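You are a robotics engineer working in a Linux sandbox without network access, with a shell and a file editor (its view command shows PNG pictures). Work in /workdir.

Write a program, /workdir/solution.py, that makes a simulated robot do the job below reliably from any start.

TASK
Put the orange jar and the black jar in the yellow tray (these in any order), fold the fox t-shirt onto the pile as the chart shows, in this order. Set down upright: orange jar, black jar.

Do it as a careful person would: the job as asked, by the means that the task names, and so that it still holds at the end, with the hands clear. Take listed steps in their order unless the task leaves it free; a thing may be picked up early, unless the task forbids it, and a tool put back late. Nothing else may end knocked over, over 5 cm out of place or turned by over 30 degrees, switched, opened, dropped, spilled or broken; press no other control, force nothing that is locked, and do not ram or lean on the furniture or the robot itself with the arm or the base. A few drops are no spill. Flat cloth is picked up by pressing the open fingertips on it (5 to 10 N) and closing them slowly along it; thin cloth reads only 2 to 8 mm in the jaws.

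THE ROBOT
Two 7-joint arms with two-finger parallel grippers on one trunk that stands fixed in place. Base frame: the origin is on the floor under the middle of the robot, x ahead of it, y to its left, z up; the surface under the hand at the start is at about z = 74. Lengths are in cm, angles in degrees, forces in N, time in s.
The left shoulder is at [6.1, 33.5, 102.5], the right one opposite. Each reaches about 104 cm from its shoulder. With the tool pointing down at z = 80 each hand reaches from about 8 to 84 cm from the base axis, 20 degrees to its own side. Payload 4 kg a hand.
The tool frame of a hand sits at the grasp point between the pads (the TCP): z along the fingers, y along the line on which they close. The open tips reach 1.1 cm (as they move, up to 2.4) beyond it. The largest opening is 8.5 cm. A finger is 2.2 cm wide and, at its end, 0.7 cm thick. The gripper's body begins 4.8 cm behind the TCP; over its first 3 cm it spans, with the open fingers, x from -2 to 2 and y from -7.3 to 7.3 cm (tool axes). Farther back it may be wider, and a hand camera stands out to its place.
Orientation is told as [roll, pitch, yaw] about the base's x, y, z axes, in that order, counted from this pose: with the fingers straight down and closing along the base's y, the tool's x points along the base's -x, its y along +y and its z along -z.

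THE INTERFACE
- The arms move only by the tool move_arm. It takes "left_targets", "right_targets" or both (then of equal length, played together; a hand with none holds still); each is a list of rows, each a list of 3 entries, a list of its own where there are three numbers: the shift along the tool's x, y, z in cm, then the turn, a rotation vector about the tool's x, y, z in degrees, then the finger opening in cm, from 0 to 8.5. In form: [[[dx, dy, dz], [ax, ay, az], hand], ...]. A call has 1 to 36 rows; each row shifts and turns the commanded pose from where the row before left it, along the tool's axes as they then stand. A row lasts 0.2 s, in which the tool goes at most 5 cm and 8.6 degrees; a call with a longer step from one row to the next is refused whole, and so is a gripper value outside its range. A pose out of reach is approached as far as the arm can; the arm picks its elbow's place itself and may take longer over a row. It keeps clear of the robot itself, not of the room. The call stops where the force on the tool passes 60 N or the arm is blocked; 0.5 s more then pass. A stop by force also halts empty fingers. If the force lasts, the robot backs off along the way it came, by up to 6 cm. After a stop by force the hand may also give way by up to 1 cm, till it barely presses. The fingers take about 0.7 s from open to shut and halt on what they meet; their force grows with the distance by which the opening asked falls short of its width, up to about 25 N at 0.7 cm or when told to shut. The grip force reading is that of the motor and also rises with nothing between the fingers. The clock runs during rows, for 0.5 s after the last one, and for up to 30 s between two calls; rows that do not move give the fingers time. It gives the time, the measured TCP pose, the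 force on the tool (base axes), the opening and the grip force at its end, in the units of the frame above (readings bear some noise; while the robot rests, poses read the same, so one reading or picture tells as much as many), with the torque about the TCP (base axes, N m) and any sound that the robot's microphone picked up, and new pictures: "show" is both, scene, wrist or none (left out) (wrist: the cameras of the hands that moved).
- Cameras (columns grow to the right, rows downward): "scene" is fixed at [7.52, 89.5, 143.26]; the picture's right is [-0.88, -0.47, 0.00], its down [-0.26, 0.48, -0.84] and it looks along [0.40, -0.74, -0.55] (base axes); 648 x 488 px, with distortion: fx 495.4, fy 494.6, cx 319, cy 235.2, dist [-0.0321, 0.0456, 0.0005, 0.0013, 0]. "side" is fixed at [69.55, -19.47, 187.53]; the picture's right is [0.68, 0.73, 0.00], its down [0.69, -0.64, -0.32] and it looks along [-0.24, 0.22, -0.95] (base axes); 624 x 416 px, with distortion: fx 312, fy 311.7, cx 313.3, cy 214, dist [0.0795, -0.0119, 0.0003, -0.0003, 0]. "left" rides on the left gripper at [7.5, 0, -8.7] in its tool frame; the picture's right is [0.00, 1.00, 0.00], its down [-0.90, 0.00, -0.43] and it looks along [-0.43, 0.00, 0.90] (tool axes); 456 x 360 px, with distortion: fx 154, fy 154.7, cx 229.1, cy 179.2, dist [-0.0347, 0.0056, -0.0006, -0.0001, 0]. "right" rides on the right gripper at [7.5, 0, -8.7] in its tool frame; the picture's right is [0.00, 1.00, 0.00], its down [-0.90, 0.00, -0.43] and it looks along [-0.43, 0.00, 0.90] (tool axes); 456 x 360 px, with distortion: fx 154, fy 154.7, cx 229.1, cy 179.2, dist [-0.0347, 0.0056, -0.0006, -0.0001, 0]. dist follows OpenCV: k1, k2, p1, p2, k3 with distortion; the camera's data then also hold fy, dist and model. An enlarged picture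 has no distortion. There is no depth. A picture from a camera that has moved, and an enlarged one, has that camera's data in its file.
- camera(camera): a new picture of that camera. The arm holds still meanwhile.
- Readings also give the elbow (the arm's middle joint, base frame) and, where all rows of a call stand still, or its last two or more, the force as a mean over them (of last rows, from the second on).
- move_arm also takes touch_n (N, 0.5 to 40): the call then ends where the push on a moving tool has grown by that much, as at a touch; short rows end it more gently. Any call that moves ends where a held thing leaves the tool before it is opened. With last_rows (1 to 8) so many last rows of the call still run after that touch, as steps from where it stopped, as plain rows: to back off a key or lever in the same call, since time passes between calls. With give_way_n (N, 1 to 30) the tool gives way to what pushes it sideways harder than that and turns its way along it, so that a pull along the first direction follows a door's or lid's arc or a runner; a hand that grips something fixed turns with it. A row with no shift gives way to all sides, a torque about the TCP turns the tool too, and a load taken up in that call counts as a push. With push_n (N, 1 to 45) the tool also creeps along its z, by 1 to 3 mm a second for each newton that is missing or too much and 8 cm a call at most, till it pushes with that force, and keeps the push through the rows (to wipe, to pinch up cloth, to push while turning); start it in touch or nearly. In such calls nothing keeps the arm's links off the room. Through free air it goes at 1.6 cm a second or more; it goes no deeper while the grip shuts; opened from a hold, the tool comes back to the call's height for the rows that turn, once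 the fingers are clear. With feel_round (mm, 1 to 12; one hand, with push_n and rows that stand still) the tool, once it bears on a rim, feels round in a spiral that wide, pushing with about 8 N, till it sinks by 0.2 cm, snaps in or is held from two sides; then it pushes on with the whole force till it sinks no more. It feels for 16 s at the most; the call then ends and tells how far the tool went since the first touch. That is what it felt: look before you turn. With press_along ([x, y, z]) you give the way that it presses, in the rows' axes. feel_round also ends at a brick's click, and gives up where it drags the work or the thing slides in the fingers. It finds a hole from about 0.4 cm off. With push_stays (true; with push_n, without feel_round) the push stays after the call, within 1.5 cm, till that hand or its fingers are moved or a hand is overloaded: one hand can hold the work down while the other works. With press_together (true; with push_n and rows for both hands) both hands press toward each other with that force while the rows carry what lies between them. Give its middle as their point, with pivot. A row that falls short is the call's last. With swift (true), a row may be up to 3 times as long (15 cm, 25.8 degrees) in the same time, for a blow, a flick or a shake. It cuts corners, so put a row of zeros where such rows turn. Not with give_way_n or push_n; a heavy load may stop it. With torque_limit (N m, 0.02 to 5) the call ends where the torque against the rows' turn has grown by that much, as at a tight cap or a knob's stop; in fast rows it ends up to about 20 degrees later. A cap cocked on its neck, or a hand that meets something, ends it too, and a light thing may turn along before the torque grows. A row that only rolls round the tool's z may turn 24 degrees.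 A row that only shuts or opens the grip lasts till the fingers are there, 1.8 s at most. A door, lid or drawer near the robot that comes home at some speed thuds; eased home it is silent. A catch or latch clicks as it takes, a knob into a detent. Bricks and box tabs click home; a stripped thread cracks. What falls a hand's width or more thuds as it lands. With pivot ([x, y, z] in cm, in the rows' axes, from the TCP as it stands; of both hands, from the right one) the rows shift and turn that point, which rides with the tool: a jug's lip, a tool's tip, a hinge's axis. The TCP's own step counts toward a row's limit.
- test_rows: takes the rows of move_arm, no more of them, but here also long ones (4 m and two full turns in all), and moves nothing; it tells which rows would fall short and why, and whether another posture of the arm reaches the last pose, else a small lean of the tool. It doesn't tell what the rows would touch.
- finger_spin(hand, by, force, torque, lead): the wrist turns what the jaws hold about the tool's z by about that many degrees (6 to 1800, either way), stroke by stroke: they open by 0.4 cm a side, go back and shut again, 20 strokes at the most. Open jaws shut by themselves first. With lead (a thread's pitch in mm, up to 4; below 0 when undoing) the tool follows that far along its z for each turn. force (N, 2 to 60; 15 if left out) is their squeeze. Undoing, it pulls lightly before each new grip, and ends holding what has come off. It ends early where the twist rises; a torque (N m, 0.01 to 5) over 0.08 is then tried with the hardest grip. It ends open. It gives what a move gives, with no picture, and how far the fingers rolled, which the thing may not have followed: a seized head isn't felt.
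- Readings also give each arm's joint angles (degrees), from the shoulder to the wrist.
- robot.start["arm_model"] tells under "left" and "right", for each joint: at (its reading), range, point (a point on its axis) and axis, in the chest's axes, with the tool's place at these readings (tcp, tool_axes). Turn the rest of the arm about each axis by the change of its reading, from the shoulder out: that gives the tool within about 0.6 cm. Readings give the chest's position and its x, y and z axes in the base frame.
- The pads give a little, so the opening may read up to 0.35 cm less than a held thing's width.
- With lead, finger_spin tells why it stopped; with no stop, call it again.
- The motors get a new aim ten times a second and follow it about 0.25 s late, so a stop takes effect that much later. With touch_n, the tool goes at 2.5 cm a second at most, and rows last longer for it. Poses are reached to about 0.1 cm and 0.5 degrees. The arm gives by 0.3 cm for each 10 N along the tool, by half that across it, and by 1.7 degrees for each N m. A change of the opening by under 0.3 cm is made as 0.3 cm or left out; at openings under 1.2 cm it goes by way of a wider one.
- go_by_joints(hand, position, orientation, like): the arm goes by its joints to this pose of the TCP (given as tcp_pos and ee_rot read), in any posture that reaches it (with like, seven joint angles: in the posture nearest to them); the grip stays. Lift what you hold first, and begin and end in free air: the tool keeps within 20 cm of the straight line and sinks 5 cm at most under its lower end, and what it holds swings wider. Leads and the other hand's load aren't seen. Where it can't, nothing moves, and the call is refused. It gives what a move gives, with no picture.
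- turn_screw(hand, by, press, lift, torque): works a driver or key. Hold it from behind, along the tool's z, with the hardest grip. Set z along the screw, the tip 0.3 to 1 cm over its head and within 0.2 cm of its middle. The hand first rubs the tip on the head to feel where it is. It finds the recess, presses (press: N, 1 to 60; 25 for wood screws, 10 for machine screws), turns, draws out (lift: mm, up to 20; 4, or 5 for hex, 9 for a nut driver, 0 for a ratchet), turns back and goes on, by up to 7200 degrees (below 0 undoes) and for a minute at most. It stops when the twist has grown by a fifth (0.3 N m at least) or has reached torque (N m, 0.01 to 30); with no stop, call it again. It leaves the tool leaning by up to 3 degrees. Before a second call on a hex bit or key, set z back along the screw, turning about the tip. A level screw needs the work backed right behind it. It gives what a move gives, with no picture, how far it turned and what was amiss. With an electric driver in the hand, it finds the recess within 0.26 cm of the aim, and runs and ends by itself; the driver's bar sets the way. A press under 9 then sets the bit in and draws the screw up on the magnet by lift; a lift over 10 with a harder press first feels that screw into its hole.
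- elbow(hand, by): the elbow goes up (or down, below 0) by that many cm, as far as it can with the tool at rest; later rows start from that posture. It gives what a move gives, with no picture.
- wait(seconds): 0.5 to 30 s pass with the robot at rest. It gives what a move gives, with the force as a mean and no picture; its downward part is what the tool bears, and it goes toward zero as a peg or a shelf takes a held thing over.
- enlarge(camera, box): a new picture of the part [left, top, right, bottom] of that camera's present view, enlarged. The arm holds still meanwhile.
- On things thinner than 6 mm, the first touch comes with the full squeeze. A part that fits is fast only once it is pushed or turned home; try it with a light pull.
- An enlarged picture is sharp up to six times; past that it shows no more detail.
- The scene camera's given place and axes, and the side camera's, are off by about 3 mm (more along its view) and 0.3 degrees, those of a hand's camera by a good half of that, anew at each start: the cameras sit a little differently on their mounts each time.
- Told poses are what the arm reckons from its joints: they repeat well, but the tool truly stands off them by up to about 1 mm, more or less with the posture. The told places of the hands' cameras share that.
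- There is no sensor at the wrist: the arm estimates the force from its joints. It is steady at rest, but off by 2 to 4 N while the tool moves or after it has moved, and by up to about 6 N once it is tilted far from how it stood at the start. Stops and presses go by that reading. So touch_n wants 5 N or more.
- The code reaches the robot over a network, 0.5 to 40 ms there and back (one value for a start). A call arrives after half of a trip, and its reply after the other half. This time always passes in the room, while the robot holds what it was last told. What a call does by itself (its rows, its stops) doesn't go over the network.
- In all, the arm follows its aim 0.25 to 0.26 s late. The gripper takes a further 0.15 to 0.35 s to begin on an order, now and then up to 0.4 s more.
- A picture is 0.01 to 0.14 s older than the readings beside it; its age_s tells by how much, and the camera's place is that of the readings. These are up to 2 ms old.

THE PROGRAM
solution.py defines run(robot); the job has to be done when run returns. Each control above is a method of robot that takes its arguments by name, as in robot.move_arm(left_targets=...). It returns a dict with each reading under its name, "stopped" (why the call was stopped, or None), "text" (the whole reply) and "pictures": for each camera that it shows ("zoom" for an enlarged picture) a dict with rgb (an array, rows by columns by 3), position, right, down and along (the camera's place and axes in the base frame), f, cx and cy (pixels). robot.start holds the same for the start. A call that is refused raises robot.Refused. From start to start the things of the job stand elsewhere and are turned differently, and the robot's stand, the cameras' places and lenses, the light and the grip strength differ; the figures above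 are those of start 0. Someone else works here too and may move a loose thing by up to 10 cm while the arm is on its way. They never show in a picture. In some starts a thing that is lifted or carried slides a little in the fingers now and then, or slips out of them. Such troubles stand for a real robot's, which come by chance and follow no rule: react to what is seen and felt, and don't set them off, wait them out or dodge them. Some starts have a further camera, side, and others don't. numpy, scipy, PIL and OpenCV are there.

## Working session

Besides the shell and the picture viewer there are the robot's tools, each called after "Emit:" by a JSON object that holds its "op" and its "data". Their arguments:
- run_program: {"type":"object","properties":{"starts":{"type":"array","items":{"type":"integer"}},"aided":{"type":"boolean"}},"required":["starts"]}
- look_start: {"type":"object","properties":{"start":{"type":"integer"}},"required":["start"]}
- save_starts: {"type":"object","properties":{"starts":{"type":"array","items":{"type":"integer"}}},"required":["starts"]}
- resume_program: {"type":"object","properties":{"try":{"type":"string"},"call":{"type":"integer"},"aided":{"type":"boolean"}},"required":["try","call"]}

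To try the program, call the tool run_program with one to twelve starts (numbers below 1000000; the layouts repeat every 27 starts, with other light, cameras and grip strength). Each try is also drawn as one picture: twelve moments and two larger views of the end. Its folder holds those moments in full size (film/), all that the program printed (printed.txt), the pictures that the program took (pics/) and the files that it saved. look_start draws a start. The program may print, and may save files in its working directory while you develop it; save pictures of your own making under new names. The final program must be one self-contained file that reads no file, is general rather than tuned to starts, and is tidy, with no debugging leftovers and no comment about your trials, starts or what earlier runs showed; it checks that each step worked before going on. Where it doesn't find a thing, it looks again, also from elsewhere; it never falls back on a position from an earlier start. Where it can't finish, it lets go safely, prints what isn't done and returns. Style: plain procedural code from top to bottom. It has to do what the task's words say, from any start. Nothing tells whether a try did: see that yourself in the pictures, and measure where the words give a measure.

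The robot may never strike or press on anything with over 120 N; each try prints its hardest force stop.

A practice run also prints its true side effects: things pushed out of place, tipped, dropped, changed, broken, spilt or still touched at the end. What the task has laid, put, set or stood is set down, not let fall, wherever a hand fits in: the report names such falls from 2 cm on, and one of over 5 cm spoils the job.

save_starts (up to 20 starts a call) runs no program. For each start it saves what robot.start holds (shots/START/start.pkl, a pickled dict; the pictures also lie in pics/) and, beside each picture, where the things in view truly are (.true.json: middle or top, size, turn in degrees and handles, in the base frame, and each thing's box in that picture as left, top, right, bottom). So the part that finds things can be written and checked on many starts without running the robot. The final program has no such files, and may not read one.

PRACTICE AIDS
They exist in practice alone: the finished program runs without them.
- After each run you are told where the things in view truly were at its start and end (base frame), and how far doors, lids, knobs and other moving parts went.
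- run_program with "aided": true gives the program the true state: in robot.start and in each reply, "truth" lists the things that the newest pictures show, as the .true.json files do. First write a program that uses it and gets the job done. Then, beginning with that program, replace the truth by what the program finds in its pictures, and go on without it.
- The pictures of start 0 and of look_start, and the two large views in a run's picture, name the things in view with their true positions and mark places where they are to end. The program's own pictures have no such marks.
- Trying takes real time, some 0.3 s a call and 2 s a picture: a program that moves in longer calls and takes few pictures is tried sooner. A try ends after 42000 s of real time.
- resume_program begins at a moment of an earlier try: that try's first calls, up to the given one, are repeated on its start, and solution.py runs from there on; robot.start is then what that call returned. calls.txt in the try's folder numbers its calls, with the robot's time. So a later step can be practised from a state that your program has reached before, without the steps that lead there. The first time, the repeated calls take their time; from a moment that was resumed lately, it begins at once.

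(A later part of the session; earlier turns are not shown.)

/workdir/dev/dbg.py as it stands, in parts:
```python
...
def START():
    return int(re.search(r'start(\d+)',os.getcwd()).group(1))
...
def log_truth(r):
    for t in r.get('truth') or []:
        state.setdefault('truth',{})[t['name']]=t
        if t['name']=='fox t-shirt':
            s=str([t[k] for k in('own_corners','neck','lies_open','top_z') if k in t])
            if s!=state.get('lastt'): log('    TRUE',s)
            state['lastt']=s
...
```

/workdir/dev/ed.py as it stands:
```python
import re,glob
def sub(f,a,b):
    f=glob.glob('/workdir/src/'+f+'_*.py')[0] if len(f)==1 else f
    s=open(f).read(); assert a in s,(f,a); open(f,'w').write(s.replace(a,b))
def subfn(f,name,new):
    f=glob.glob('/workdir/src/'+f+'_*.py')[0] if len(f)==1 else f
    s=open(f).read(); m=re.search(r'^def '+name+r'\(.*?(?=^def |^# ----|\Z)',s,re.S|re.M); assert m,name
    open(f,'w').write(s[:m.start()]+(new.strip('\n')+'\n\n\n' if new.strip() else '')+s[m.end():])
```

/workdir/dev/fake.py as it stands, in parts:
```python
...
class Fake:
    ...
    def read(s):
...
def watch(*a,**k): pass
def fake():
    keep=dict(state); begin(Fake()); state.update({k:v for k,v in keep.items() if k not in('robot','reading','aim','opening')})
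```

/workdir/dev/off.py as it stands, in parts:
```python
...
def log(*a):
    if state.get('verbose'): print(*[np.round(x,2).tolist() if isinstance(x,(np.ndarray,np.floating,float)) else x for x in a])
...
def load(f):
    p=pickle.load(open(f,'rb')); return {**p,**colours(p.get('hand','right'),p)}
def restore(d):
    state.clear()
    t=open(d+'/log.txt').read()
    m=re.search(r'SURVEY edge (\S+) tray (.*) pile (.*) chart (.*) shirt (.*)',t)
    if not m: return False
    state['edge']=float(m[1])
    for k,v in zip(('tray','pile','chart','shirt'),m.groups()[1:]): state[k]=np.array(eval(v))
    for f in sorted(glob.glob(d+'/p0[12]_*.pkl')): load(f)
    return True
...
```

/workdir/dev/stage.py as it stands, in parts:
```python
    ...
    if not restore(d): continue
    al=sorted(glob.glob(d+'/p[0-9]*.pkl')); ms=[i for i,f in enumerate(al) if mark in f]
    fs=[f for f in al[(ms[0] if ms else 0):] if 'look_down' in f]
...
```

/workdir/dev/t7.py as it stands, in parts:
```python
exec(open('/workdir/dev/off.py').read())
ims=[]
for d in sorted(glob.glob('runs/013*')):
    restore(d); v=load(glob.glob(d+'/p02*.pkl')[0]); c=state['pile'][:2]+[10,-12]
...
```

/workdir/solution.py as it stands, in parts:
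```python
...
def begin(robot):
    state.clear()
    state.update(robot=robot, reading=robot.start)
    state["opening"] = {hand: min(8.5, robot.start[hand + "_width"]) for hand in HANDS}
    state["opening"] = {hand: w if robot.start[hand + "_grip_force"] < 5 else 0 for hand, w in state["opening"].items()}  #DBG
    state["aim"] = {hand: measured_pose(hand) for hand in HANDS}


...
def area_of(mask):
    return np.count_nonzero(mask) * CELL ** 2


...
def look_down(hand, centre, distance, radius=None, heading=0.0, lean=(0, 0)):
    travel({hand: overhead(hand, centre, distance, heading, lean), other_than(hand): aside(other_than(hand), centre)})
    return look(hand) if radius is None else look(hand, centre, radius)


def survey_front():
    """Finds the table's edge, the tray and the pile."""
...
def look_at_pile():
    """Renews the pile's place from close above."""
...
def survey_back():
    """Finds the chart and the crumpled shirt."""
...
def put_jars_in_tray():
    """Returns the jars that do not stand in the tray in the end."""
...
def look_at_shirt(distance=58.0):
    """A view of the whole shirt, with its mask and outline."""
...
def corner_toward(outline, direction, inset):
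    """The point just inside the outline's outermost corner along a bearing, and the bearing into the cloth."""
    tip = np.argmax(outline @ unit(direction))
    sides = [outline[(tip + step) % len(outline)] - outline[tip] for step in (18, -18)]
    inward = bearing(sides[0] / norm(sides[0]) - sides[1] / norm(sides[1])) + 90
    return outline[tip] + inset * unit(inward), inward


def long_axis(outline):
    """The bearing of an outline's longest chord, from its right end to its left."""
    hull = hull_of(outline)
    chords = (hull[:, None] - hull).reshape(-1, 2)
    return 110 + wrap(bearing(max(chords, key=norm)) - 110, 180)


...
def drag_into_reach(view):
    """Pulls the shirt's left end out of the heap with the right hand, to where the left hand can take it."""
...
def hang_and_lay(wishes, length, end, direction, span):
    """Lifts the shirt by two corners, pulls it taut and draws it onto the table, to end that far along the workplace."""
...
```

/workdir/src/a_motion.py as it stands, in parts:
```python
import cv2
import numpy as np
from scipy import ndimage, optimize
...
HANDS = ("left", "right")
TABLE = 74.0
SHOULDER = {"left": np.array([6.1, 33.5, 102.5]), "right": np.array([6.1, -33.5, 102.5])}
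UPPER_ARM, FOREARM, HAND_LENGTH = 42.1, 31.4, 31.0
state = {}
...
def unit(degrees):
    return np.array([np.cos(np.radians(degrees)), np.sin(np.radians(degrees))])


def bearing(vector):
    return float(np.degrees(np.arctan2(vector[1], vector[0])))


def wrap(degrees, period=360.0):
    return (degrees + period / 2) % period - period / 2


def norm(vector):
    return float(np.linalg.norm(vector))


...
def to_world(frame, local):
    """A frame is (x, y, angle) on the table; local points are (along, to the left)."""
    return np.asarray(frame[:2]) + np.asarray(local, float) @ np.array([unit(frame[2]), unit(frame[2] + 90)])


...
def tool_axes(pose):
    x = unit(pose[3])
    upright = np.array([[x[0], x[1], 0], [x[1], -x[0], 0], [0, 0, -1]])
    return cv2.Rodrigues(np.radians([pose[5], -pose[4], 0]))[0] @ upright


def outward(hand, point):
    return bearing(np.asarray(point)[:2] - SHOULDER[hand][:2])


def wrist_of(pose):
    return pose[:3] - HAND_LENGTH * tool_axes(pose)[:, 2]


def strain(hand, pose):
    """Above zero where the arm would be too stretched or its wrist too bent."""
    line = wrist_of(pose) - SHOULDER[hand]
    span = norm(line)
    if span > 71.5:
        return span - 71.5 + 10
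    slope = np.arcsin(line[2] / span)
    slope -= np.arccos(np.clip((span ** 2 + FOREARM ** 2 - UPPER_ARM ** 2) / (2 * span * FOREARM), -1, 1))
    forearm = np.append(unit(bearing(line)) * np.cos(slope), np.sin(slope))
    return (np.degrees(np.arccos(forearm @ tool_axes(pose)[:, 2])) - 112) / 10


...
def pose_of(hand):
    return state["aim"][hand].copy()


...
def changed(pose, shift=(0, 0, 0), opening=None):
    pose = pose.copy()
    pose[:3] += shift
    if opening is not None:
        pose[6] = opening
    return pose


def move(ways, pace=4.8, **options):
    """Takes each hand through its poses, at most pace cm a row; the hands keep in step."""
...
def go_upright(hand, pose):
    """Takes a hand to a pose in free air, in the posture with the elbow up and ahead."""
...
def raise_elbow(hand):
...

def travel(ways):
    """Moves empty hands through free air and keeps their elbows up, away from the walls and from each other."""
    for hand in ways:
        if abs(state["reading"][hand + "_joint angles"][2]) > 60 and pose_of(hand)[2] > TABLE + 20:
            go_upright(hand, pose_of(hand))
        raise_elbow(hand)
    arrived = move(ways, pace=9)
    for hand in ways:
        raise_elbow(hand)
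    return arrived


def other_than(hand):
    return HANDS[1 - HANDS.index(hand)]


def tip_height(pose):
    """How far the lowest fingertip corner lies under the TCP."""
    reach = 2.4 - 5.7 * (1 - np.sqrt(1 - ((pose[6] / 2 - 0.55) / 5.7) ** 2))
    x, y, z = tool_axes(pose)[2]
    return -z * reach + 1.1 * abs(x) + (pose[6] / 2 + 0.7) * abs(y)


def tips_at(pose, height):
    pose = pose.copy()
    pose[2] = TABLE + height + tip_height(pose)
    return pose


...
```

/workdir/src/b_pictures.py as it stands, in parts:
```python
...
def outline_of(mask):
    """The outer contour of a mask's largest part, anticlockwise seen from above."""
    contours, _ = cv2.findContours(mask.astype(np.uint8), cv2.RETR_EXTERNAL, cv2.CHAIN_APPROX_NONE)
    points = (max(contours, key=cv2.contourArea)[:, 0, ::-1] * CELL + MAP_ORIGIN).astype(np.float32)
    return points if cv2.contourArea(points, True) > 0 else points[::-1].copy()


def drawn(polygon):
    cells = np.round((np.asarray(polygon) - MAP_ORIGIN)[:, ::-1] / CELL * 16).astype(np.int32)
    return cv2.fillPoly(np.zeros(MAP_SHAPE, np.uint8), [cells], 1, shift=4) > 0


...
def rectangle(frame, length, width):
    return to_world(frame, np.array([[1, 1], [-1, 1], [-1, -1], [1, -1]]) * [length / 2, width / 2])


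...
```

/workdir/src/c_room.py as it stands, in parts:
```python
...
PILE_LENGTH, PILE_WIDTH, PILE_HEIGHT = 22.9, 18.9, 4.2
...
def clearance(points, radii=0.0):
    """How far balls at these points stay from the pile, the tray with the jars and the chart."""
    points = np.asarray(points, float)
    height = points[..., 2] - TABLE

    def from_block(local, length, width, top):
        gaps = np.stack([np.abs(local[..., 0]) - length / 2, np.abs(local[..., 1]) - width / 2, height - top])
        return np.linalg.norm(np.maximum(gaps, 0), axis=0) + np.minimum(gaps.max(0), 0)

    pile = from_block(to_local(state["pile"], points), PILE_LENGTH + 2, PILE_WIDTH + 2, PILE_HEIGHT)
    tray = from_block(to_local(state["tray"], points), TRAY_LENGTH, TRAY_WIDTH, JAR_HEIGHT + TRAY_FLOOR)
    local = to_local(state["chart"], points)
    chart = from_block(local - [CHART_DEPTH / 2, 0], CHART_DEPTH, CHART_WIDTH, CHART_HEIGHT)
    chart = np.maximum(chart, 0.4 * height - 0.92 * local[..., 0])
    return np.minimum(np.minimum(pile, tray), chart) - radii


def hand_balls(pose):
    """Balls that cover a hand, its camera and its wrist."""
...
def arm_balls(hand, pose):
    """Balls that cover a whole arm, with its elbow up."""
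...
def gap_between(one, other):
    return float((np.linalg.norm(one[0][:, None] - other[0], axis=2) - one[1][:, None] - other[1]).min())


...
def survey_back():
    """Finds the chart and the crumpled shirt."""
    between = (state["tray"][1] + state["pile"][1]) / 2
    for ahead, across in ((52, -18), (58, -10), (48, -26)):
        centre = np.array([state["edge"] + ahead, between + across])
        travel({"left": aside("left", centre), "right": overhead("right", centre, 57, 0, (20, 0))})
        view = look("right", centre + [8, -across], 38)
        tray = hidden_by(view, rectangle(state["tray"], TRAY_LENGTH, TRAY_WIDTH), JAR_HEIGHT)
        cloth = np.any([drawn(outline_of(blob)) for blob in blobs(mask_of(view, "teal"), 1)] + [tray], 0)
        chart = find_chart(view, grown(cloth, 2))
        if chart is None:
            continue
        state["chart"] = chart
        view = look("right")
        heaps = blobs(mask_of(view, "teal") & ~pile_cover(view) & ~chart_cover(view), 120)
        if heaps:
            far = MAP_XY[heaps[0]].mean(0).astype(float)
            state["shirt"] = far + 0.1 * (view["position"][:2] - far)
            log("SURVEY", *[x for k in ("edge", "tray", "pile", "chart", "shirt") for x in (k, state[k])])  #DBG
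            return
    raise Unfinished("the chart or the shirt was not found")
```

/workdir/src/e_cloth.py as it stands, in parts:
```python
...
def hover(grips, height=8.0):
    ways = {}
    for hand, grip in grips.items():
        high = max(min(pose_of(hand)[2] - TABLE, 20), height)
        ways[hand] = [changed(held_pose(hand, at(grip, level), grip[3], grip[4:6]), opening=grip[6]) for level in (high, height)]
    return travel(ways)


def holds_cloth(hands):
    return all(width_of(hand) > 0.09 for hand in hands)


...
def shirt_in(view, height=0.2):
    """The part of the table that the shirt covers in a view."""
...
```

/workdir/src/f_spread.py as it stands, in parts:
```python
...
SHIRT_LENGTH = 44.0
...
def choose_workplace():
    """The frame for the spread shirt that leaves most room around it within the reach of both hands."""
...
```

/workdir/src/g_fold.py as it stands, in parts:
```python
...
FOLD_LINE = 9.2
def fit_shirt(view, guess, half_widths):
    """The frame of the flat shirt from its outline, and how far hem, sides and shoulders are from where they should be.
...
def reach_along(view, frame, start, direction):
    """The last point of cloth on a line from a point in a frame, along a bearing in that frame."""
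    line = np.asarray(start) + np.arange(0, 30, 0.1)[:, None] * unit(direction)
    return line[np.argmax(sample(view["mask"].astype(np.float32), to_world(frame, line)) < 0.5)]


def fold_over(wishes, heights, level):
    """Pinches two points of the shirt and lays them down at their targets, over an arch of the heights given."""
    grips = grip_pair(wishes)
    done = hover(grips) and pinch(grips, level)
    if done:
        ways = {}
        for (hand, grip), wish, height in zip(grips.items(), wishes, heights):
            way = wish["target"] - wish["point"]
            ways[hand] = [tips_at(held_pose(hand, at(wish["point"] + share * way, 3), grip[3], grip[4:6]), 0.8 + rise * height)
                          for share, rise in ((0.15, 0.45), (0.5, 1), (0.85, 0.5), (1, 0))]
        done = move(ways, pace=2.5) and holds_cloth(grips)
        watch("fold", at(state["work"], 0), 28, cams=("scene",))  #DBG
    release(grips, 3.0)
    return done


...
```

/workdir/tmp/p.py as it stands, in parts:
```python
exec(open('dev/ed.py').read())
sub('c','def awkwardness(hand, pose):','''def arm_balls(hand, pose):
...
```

View /workdir/tmp/a.jpg

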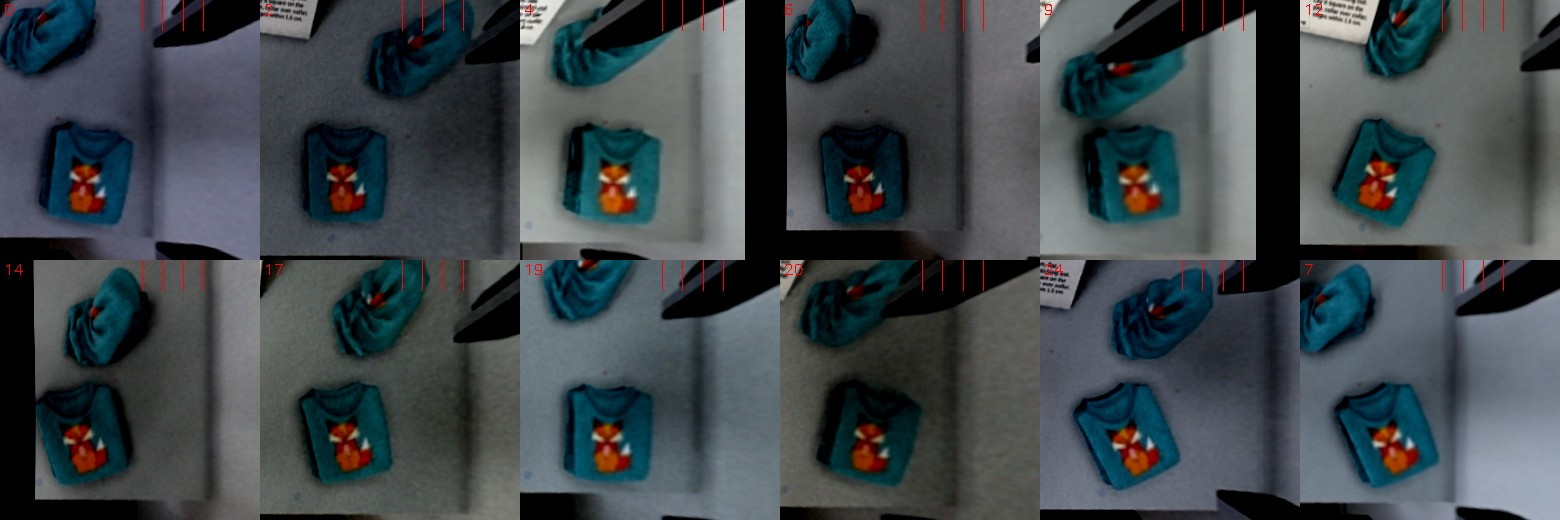

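```bash
cd /workdir && cp -r src tmp/src_013 && python3 - <<'E'
exec(open('dev/ed.py').read())
subfn('a','strain','''
def strain(hand, pose):
    """Above zero where the arm would be too stretched or its wrist too bent."""
    line = wrist_of(pose) - SHOULDER[hand]
    span = norm(line)
    slope = np.arcsin(line[2] / span)
    slope -= np.arccos(np.clip((span ** 2 + FOREARM ** 2 - UPPER_ARM ** 2) / (2 * span * FOREARM), -1, 1))
    forearm = np.append(unit(bearing(line)) * np.cos(slope), np.sin(slope))
    bend = np.degrees(np.arccos(np.clip(forearm @ tool_axes(pose)[:, 2], -1, 1)))
    return max(span - 71.5, (bend - 112) / 3)
''')
sub('c','''    return np.minimum(np.minimum(pile, tray), chart) - radii''','''    return np.min([pile, tray, chart, points[..., 1] - state.get("wall", -np.inf)], 0) - radii''')
sub('c','from the pile, the tray with the jars and the chart.','from the pile, the tray with the jars, the chart and the wall.')
sub('c','''            log("SURVEY"''','''            state["wall"] = min(state["pile"][1] - 17, state["shirt"][1] - 20)
            log("SURVEY"''')
sub('dev/off.py',"    for f in sorted(glob.glob(d+'/p0[12]","    state['wall']=min(state['pile'][1]-17,state['shirt'][1]-20)\n    for f in sorted(glob.glob(d+'/p0[12]")
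s=open('src/g_fold.py').read()
s=s[:s.index('def fold_over')]+'''
def wish(point, height, heading, lean=(0, 0), opening=0.0):
    """Like a pose, but with the place of the fingertips and their height above the table."""
    return np.array([*point, height, heading, *lean, opening], float)


def pose_for(wished):
    pose = tips_at(wished, wished[2])
    pose[:2] -= 2.3 * tool_axes(pose)[:2, 2]
    return pose


def troubles(hand, pose):
    """How much a pose is near things, near the end of the wrist's roll, cramped and strained."""
    wrist = wrist_of(pose)
    centres, radii = hand_balls(pose)
    room = min(clearance(centres, radii)[radii > 1.5].min(), (centres[:, 2] - radii)[radii > 2].min() - TABLE + 1)
    return np.maximum(0, [2 * (2 - room), (abs(pose[3] - outward(hand, wrist)) - 145) / 6,
                          (29 - norm((wrist - SHOULDER[hand])[:2])) / 1.5, 3 * strain(hand, pose)])


def settle(wishes, leeway, guess):
    """Turns and leans the hands from what is wished, about as far as the leeway allows, till the arms are at ease.

    The leeway is in degrees: of the heading, of the lean along the heading and of the lean across it.
    """
    def poses(changes):
        return {hand: pose_for(wished + [0, 0, 0, turn, *to_world([0, 0, wished[3] + turn], lean), 0])
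                for (hand, wished), (turn, *lean) in zip(wishes.items(), changes.reshape(-1, 3))}

    def misses(changes):
        arms = [arm_balls(hand, pose) for hand, pose in poses(changes).items()]
        crowding = max(0, 6 - gap_between(*arms)) if len(arms) == 2 else 0
        return np.hstack([((changes - 0.6 * guess).reshape(-1, 3) / leeway).ravel(), 1.2 * crowding,
                          *[troubles(hand, pose) for hand, pose in poses(changes).items()]])

    best = optimize.least_squares(misses, guess + 1, lambda changes: optimize.approx_fprime(changes, misses, 0.3),
                                  x_scale=10, ftol=0.01, max_nfev=25)
    return 2 * best.cost, poses(best.x), best.x


def plan(courses, leeways):
    """The easiest way for the hands to follow these courses of wishes: poses for each hand.

    Either hand may take a course, with its camera on either side; a dict of courses fixes the hands.
    """
    if isinstance(courses, dict):
        shares = [courses]
    else:
        shares = [dict(zip(hands, courses)) for hands in (HANDS, HANDS[::-1])]
    options = []
    for share in shares:
        for flips in itertools.product((0, 180), repeat=len(share)):
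            option, winding = {}, 0
            for (hand, course), flip in zip(share.items(), flips):
                rolls = np.array([wished[3] + flip - outward(hand, wished) for wished in course])
                middle = (rolls.min() + rolls.max()) / 2
                option[hand] = np.array(course) + [0, 0, 0, flip + wrap(middle) - middle, 0, 0, 0]
                winding += (wrap(middle) / 150) ** 2
            options.append([winding, option, [], np.zeros(3 * len(share))])
    while True:
        best = min(options, key=lambda option: option[0])
        cost, option, steps, changes = best
        if len(steps) == len(leeways):
            ways = {hand: np.array([step[hand] for step in steps]) for hand in option}
            log_plan(cost, ways)  #DBG
            return ways
        more, poses, best[3] = settle({hand: course[len(steps)] for hand, course in option.items()}, leeways[len(steps)], changes)
        best[0] += more
        steps.append(poses)


PINCHING, CARRYING, LAYING = (18, 18, 2), (30, 25, 25), (18, 20, 15)


def pinch_edges(grips, inwards):
    """Pins the cloth with each hand's inner finger and gathers its edge against it with the outer one."""
    press = V["press"]
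    if not move({hand: [tips_at(grip, 3), tips_at(grip, 1.5), tips_at(grip, -press)] for hand, grip in grips.items()}, pace=[4, 1.6, 0.9]):
        return False
    ways = {}
    for (hand, grip), inward in zip(grips.items(), inwards):
        closing = unit(grip[3] + 90) * np.sign(unit(grip[3] + 90) @ unit(inward))
        ways[hand] = [tips_at(changed(grip, [*(closing * (grip[6] - opening) / 2 * V["pin"]), 0], opening), -press)
                      for opening in (*np.linspace(grip[6], 1.3, int(grip[6] + 0.5))[1:], 0, 0)]
    move(ways)
    return holds_cloth(grips)


def carry(courses, inwards, leaving, pace=2.5):
    """Pinches edges of the shirt, takes them along their courses and lets them slide out as the hands move on."""
    count = len(next(iter(courses.values())) if isinstance(courses, dict) else courses[0])
    ways = plan(courses, [PINCHING] + [CARRYING] * (count - 2) + [LAYING])
    grips = {hand: way[0] for hand, way in ways.items()}
    done = hover(grips) and pinch_edges(grips, inwards)
    if done:
        watch("pinched", np.mean([way[0][:3] for way in ways.values()], 0), 18, cams=("scene",))  #DBG
        if count > 7: move({hand: way[1:5] for hand, way in ways.items()}, pace=pace); ways = {hand: way[4:] for hand, way in ways.items()}; watch("mid", np.mean([way[0][:3] for way in ways.values()], 0) - [0, 0, 8], 20, cams=("scene",))  #DBG
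        done = move({hand: way[1:] for hand, way in ways.items()}, pace=pace) and holds_cloth(ways)
        watch("laid", np.mean([way[-1][:3] for way in ways.values()], 0), 18, cams=("scene",))  #DBG
    move({hand: [changed(pose_of(hand), [*(far * unit(way)), up], V["let"]) for far, up in V["leave"]]
          for hand, way in zip(ways, leaving)}, pace=3)
    return done


def fold_side(view, frame, side):
    """Folds a side of the shirt in, with its sleeve."""
    inward = frame[2] - side * 90
    hem = reach_along(view, frame, [10, side * 12], 0)[0] - 2.0
    courses = []
    for along, lean in ((hem, V["lean"]), (V["sleeve"], V["lean"] / 3)):
        across = side * reach_along(view, frame, [along, 0], side * 90)[1] - V["bite"]
        flap = across - FOLD_LINE
        course = [wish(to_world(frame, [along, side * (across + 1.6)]), 0, inward + 90, unit(inward), 3.2)]
        for share, rise, tilt in ((0.6, 0.45, 0.2), (0, 0.8, 0.5), (-0.6, 0.45, 0.8), (V["short"] / flap - 1, 0, 1)):
            course.append(wish(to_world(frame, [along, side * (FOLD_LINE + share * flap)]), max(1.0, rise * flap),
                               inward + 90, -tilt * lean * unit(inward)))
        courses.append(course)
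    return carry(courses, [inward] * 2, [inward] * 2)


def fold_hem(view, frame):
    """Folds the hem up to the collar."""
    courses = {}
    for hand, side in zip(HANDS, (1, -1)):
        inward = frame[2] - side * 90
        across = reach_along(view, frame, [19, 0], side * 90)[1] - side * V["hbite"]
        along = reach_along(view, frame, [10, across], 0)[0] - 1.4
        end = -19.3
        half = along - 0.7
        courses[hand] = [wish(to_world(frame, [along, across + side * 1.8]), 0, frame[2], 3 * unit(inward), 3.6)]
        for share, rise in ((0.12, 0.38), (0.3, 0.72), (0.5, 0.92), (0.7, 0.72), (0.88, 0.38), (1, 0)):
            point = [along + share * (end - along), across + share * (side * (FOLD_LINE + 0.2 - V["hbite"]) - across)]
            courses[hand].append(wish(to_world(frame, point), max(2.0, rise * half), frame[2] - side * share * V["hspin"],
                                      (10 + 15 * rise) * unit(inward)))
    return carry(courses, [frame[2] - 90, frame[2] + 90], [frame[2] + V["hleave"], frame[2] - V["hleave"]], pace=3.5)


def turn_onto_pile(view, frame):
    """Lifts the packet by its shoulders, turns it over and draws it onto the pile, fold first."""
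    pile = state["pile"]
    turn = wrap(pile[2] - frame[2])
    fold = reach_along(view, frame, [-10, 0], 0)[0]
    along = V["talong"]
    length = fold - along
    end = (fold + SHIRT_LENGTH / 2) / 2 - (along + SHIRT_LENGTH / 2)
    edges = np.array([reach_along(view, frame, [along, 0], way)[1] for way in (90, -90)])
    half = np.ptp(edges) / 2 - V["tbite"]
    courses = {}
    for hand, side in zip(HANDS, (1, -1)):
        inward, across = frame[2] - side * 90, edges.mean() + side * half
        opening = V["tbite"] + 1.2
        course = [wish(to_world(frame, [along, across + side * opening / 2]), 0, frame[2], V["ttilt"] * unit(inward), opening)]
        for share, height, roll in ((0.25, 0.42 * length, 25), (0.62, 0.78 * length, 55), (1, length + PILE_HEIGHT + 5, 90)):
            course.append(wish(to_world(frame, [along + share * length, across]), height, frame[2] + side * roll * V["tspin"], 20 * unit(inward)))
        for back, height, roll in ((length + 1, length + 5, 90), (length, length + 0.5, 100), (0.62 * length, 0.72 * length + 1, 125),
                                   (0.25 * length, 0.36 * length + 1.5, 155), (0, 2.0, 180)):
            course.append(wish(to_world(pile, [end - back, side * half]), PILE_HEIGHT + height,
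                               frame[2] + turn + side * roll * V["tspin"], (20 + 12 * side) * unit(inward + turn)))
        courses[hand] = course
    return carry(courses, [frame[2] - 90, frame[2] + 90], [pile[2] + 80, pile[2] - 80], pace=3)


'''
open('src/g_fold.py','w').write(s.replace('\n\n\n\ndef wish','\n\n\ndef wish'))
sub('a','import cv2\n','import itertools\n\nimport cv2\n')
subfn('a','travel','''
def travel(ways):
    """Moves empty hands through free air, one after the other if they would meet, and keeps their elbows up."""
    for hand in ways:
        if abs(state["reading"][hand + "_joint angles"][2]) > 60 and pose_of(hand)[2] > TABLE + 20:
            go_upright(hand, pose_of(hand))
        raise_elbow(hand)
    turns = [list(ways)]
    if len(ways) == 2:
        tracks = [np.vstack([pose_of(hand), ways[hand]]) for hand in HANDS]
        tracks = [np.pad(track, [(0, max(map(len, tracks)) - len(track)), (0, 0)], "edge") for track in tracks]
        tracks = [np.vstack([np.linspace(*leg, 5) for leg in zip(track, track[1:])]) for track in tracks]
        left, right = ([arm_balls(hand, pose) for pose in track] for hand, track in zip(HANDS, tracks))
        gaps = np.minimum([[gap_between(one, other) for other in right] for one in left], 5)
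        turns = max((gaps.diagonal().min() + 0.5, [HANDS]), (min(*gaps[:, 0], *gaps[-1]), [["left"], ["right"]]),
                    (min(*gaps[0], *gaps[:, -1]), [["right"], ["left"]]), key=lambda choice: choice[0])
        if turns[0] < 5 or len(turns[1]) > 1: log("  turns", *turns)  #DBG
        turns = turns[1]
    arrived = all([move({hand: ways[hand] for hand in hands}, pace=9) for hands in turns])
    for hand in ways:
        raise_elbow(hand)
    return arrived
''')
open('dev/dbg.py','a').write('''def log_plan(cost,ways):
    n=len(list(ways.values())[0])
    gaps=[round(gap_between(*[arm_balls(h,w[i]) for h,w in ways.items()])) for i in range(n)] if len(ways)==2 else ''
    log('PLAN',float(cost),'gaps',gaps,*[f"{h[0]} {np.round(w[0][[0,1,3,4,5]]).astype(int).tolist()}>{np.round(w[-1][[0,1,3,4,5]]).astype(int).tolist()} tr{np.round(np.max([troubles(h,p) for p in w],0)).astype(int).tolist()}".replace(', ',',') for h,w in ways.items()])
''')
E
cat > dev/t6.py <<'E'
exec(open('/workdir/dev/off.py').read()); exec(open('dev/fake.py').read())
s=open('dev/dbg.py').read(); exec(s[s.index('def log_plan'):])
V=dict(press=0.15,pin=1,let=2.5,leave=((0.3,0),(1.2,0),(2.2,0.3),(3.2,1.5),(3.2,8)),lean=35,sleeve=-11,bite=1.8,short=0.7,hbite=2.4,hspin=170,hleave=110,talong=-17.8,tbite=3.2,ttilt=5,tspin=1)
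for d in sorted(glob.glob('runs/013*')):
    if '824' in d: continue
    restore(d); state['verbose']=1; state['work']=choose_workplace(); fake(); print(int(d[-3:])%27)
    al=sorted(glob.glob(d+'/p[0-9]*.pkl')); v=load(al[[i for i,f in enumerate(al) if 'fold' in f][0]-1]); v['mask']=shirt_in(v); v['outline']=outline_of(v['mask']).astype(float)
    f,m=fit_shirt(v,state['work'],(None,None)); t=time.time()
    fold_side(v,f,1), fold_side(v,f,-1); v['mask']=drawn(rectangle(f,44,18.8)); fold_hem(v,f)
    v['mask']=drawn(rectangle([*to_world(f,[-11,0]),f[2]],22,18.8)); turn_onto_pile(v,f); print('time',round(time.time()-t))
E
python3 dev/t6.py 2>&1 | grep -v turns | sed 's/, /,/g' | cut -c1-200
```

```text
0
PLAN 0.66 gaps [7,8,8,8,8] r [66,9,-1,12,-1]>[67,-3,0,7,35] tr[0,0,0,0] l [36,12,0,0,-1]>[36,-5,0,0,12] tr[0,0,0,0]
PLAN 2.44 gaps [6,8,9,10,9] l [66,-22,-14,23,-5]>[66,-11,-3,7,-35] tr[0,0,0,0] r [36,-26,-1,0,1]>[36,-8,0,0,-12] tr[0,0,0,0]
PLAN 3.34 gaps [6,7,7,6,6,6,6] l [67,2,-16,16,-8]>[28,1,-170,-1,-21] tr[0,0,0,0] r [68,-16,-4,5,3]>[28,-14,165,-10,17] tr[0,0,0,0]
PLAN 2.98 gaps [6,6,6,6,6,6,6,6,6] l [29,2,-189,10,-7]>[47,-40,-15,1,-43] tr[0,0,0,0] r [30,-15,170,-11,7]>[45,-54,-12,-1,3] tr[0,0,0,0]
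time 5
2
PLAN 1.64 gaps [6,8,9,9,10] r [67,18,4,21,1]>[67,8,-2,4,35] tr[0,0,0,0] l [38,23,-2,1,-1]>[37,6,-2,1,12] tr[0,0,0,0]
PLAN 0.55 gaps [7,7,7,7,7] l [67,-12,-3,12,0]>[68,-1,-3,0,-35] tr[0,0,0,0] r [36,-15,-2,0,1]>[37,4,-2,-1,-12] tr[0,0,0,0]
PLAN 2.45 gaps [6,6,6,6,6,6,6] l [70,12,7,-9,-4]>[30,13,-168,-6,-18] tr[0,0,0,0] r [68,-6,7,11,5]>[29,-3,167,-1,21] tr[0,0,0,0]
PLAN 2.13 gaps [6,6,6,6,6,6,6,6,6] l [31,14,-173,-11,-6]>[50,-26,0,2,-36] tr[0,0,0,0] r [30,-4,186,11,6]>[50,-41,1,2,12] tr[0,0,0,0]
time 3
4
PLAN 0.71 gaps [8,7,6,6,6] r [66,-9,-1,9,-1]>[66,-18,0,12,35] tr[0,0,0,0] l [36,-3,-1,0,-1]>[36,-22,-1,-4,4] tr[0,0,0,0]
PLAN 9.91 gaps [6,6,9,11,11] l [65,-37,-32,38,-24]>[66,-28,-7,9,-36] tr[0,0,0,0] r [36,-41,-8,-3,1]>[36,-25,-2,0,-11] tr[0,0,0,0]
PLAN 5.36 gaps [6,7,12,11,10,6,6] l [67,-14,-3,13,-4]>[28,-15,-170,-1,-19] tr[0,0,0,0] r [67,-33,-152,11,9]>[28,-30,-12,-11,20] tr[0,0,0,0]
PLAN 101.57 gaps [6,6,9,7,6,6,9,9,8] l [29,-14,-190,10,-7]>[46,-62,-31,31,-72] tr[1,0,0,10] r [29,-31,-10,-10,7]>[46,-77,-185,-9,4] tr[0,0,0,0]
time 6
6
PLAN 8.21 gaps [6,7,10,11,11] r [72,28,26,37,18]>[73,18,3,9,36] tr[0,0,0,0] l [43,33,-1,0,-1]>[42,17,-2,1,12] tr[0,0,0,0]
PLAN 0.52 gaps [6,6,6,6,6] l [72,-2,-3,7,0]>[73,9,-3,3,-38] tr[0,0,0,0] r [41,-4,-2,4,1]>[42,13,-2,-1,-4] tr[0,0,0,0]
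PLAN 3.61 gaps [6,6,7,6,6,6,6] l [74,23,5,-1,-3]>[35,23,-154,-4,-12] tr[0,0,0,0] r [73,4,11,14,6]>[34,8,168,2,22] tr[0,0,0,0]
PLAN 4.3 gaps [6,6,6,6,6,6,6,6,6] l [36,24,-158,-3,-6]>[48,-16,3,10,-39] tr[0,0,0,0] r [35,7,184,9,6]>[50,-31,5,-7,6] tr[0,0,0,0]
time 4
9
PLAN 0.25 gaps [6,6,6,6,6] r [67,2,4,0,-1]>[68,-10,5,2,37] tr[0,0,0,0] l [36,3,4,0,-1]>[38,-14,4,-1,6] tr[0,0,0,0]
PLAN 6.22 gaps [6,8,10,12,12] l [68,-28,-22,33,-13]>[68,-17,0,8,-35] tr[0,0,0,0] r [39,-34,4,0,1]>[38,-17,4,1,-12] tr[0,0,0,0]
PLAN 5.52 gaps [6,7,11,11,10,6,6] l [69,-4,5,2,-3]>[29,-8,-164,1,-19] tr[0,0,0,0] r [70,-23,-142,7,9]>[30,-24,-7,-9,20] tr[0,1,0,0]
PLAN 259.61 gaps [6,6,6,6,6,6,10,9,9] l [30,-7,-180,6,-5]>[48,-63,-26,31,-72] tr[1,0,0,14] r [32,-25,157,-5,7]>[51,-78,3,-7,6] tr[0,0,0,0]
time 4
12
PLAN 5.28 gaps [6,8,8,8,8] r [72,23,19,32,11]>[73,12,1,7,35] tr[0,0,0,0] l [44,30,-2,0,-1]>[43,9,-2,1,12] tr[0,0,0,0]
PLAN 1.07 gaps [6,6,6,6,6] l [72,-8,-4,14,-1]>[73,5,-2,2,-36] tr[0,0,0,0] r [42,-8,-1,8,1]>[43,7,-1,2,-11] tr[0,0,0,0]
PLAN 4.77 gaps [5,6,7,6,6,6,6] l [75,17,0,-2,-4]>[35,17,-160,-1,-16] tr[0,0,0,0] r [74,-1,2,7,4]>[34,2,167,-1,22] tr[0,0,0,0]
PLAN 2.58 gaps [6,6,6,6,6,6,6,6,6] l [37,18,-165,-6,-7]>[55,-28,-24,-12,-33] tr[0,0,0,0] r [35,1,185,9,6]>[49,-41,-23,7,11] tr[0,0,0,0]
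time 4
17
PLAN 2.48 gaps [6,7,8,7,7] r [72,16,9,25,3]>[73,6,0,4,35] tr[0,0,0,0] l [43,21,-1,3,-1]>[42,3,-1,1,12] tr[0,0,0,0]
PLAN 2.02 gaps [6,6,6,6,6] l [72,-14,-6,22,-2]>[73,-3,-2,4,-35] tr[0,0,0,0] r [42,-17,-1,5,1]>[42,0,-1,1,-11] tr[0,0,0,0]
PLAN 5.46 gaps [4,6,7,6,6,6,6] l [74,10,0,0,-4]>[34,10,-169,-3,-20] tr[0,0,0,0] r [74,-8,0,2,4]>[34,-6,167,-1,20] tr[0,0,0,0]
PLAN 2.02 gaps [6,6,8,7,7,8,9,6,6] l [36,11,-172,-11,-7]>[53,-29,11,7,-35] tr[0,0,0,0] r [35,-7,8,11,7]>[56,-43,-164,0,13] tr[0,0,0,0]
time 5
19
PLAN 0.9 gaps [6,6,6,6,6] r [72,7,9,12,1]>[73,-4,4,1,37] tr[0,0,0,0] l [41,9,3,1,-1]>[42,-9,3,0,6] tr[0,0,0,0]
PLAN 5.33 gaps [6,8,9,9,10] l [72,-23,-19,32,-10]>[73,-12,0,7,-35] tr[0,0,0,0] r [43,-29,3,1,1]>[42,-12,4,1,-12] tr[0,0,0,0]
PLAN 3.29 gaps [6,6,7,6,6,6,6] l [73,1,-10,14,-6]>[34,-3,-165,-2,-23] tr[0,0,0,0] r [75,-17,-5,-2,4]>[35,-18,161,1,15] tr[0,0,0,0]
PLAN 2.9 gaps [6,6,9,7,6,6,8,6,6] l [36,-2,-165,-12,-8]>[50,-42,-3,3,-42] tr[0,0,0,0] r [36,-19,13,5,6]>[50,-57,-175,-4,4] tr[0,0,0,0]
time 3
20
PLAN 0.18 gaps [9,8,6,6,6] r [67,4,2,1,-1]>[67,-8,1,1,36] tr[0,0,0,0] l [36,8,2,1,-1]>[37,-11,1,-1,9] tr[0,0,0,0]
PLAN 4.3 gaps [6,8,10,11,11] l [66,-27,-17,31,-9]>[67,-15,-2,5,-35] tr[0,0,0,0] r [37,-30,1,3,1]>[37,-14,1,1,-12] tr[0,0,0,0]
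PLAN 3.33 gaps [6,6,7,6,6,6,6] l [68,-3,10,-1,-4]>[28,-4,-169,3,-21] tr[0,0,0,0] r [68,-21,14,13,7]>[29,-20,159,-10,14] tr[0,0,0,0]
PLAN 4.91 gaps [6,6,9,7,10,9,10,6,6] l [29,-3,-188,11,-7]>[49,-54,-23,22,-54] tr[0,0,0,0] r [30,-21,-9,-11,7]>[46,-68,-189,6,-1] tr[0,0,0,0]
time 4
24
PLAN 0.18 gaps [12,11,10,9,8] r [62,7,-3,0,-1]>[62,-5,-2,5,35] tr[0,0,0,0] l [32,13,-3,0,-1]>[31,-7,-2,1,12] tr[0,0,0,0]
PLAN 1.41 gaps [5,6,6,6,6] r [60,-24,-1,6,1]>[61,-13,-2,-1,-31] tr[0,0,0,0] l [31,-25,-1,-8,0]>[31,-10,-2,2,-16] tr[0,0,0,0]
PLAN 3.22 gaps [6,6,7,6,6,6,6] l [63,1,7,0,-3]>[23,1,-171,-3,-20] tr[0,0,0,0] r [62,-18,11,14,6]>[23,-14,163,-19,18] tr[0,0,0,0]
PLAN 2.03 gaps [6,6,9,7,6,6,9,6,6] l [24,2,-190,9,-7]>[40,-32,26,15,-34] tr[0,0,0,0] r [24,-16,-11,-13,8]>[46,-45,-154,-5,9] tr[0,0,0,0]
time 3
7
PLAN 6.09 gaps [7,9,11,12,11] r [68,27,19,32,10]>[67,17,-3,17,33] tr[0,0,0,0] l [40,36,-9,0,-1]>[37,18,-9,2,12] tr[0,0,0,0]
PLAN 1.1 gaps [6,6,6,6,6] l [64,-3,-9,14,-1]>[66,9,-10,7,-37] tr[0,0,0,0] r [34,-1,-9,4,0]>[37,15,-8,-2,-7] tr[0,0,0,0]
PLAN 5.3 gaps [6,7,8,6,6,6,6] l [69,21,-17,13,-7]>[30,26,-154,-9,-7] tr[0,0,0,0] r [66,3,7,17,6]>[27,11,162,6,21] tr[0,0,0,0]
PLAN 6.39 gaps [6,6,6,6,6,6,7,7,6] l [32,27,-155,-5,-7]>[44,-36,24,19,-32] tr[0,1,0,0] r [29,10,174,4,5]>[50,-49,22,-7,10] tr[0,0,0,0]
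time 5
```

```bash
cd /workdir && cat > dev/e9.py <<'E'
def run(robot):
    begin(robot); log_truth(robot.start); k=START()//27%12
    V.update(press=0.15,pin=1,let=2.5,leave=((0.3,0),(1.2,0),(2.2,0.3),(3.2,1.5),(3.2,8)),short=0.7,talong=-17.8,tspin=1,
             hspin=[170,170,0][k%3],hleave=[110,160,170][k%3],hbite=[2.0,3.0][k//3%2],ttilt=[5,25][k%4==3],tbite=[2.6,3.6][k//6]); log(V)
    try:
        survey_front(); look_at_pile(); survey_back(); put_jars_in_tray()
        state['work']=choose_workplace(); log('WORK',state['work']); w=state['work'][2]
        drag_into_reach(look_at_shirt(46))
        v=look_at_shirt(); ax=long_axis(v['outline'])
        cs=[corner_toward(v['outline'],a,1.5) for a in (ax,ax+183)]
        if not hang_and_lay([dict(point=p,closing=i+90,opening=3.5,leeway=60,camera_side=i+180) for p,i in cs],30,-11,-1,(39,47)): return
        v=look_at_shirt()
        cs=[corner_toward(v['outline'],w+a,2.6) for a in (38,-30)]
        if not hang_and_lay([dict(point=p,closing=w+90,opening=3) for p,i in cs],41,20,1,(24,31)): return
        v=look_at_shirt(); f,m=fit_shirt(v,state['work'],(None,None)); log('FIT',f,np.abs(m).max(1).astype(float))
        V.update(lean=[35,0][k%2],bite=[1.5,2.3][k//2%2],sleeve=[-11,-8.5,-10][k//4]); log('SIDE',V['lean'],V['bite'],V['sleeve'])
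        log('OK',fold_side(v,f,1))
        v=look_at_shirt(); f,m=fit_shirt(v,f,(9.4,None)); log('FIT',f,m.mean(1).astype(float))
        log('OK',fold_side(v,f,-1))
        v=look_at_shirt(); f,m=fit_shirt(v,f,(9.4,9.4)); log('FIT',f,m.mean(1).astype(float))
        log('OK',fold_hem(v,f))
        v=look_at_shirt()
        if area_of(v['mask'])>620: return
        log('OK',turn_onto_pile(v,f))
        look_down('right',state['pile'],44,20,90)
    except Exception as e:
        import traceback; log(traceback.format_exc()); print('EXC',e)
E
cat src/[a-z]_*.py dev/dbg.py dev/e9.py > solution.py && python3 -m py_compile solution.py; python3 -c "print([27*(36+i)+l for i,l in enumerate([0,1,3,5,6,7,10,11,13,20,24,26])])"
```

```text
[972, 1000, 1029, 1058, 1086, 1114, 1144, 1172, 1201, 1235, 1266, 1295]
```

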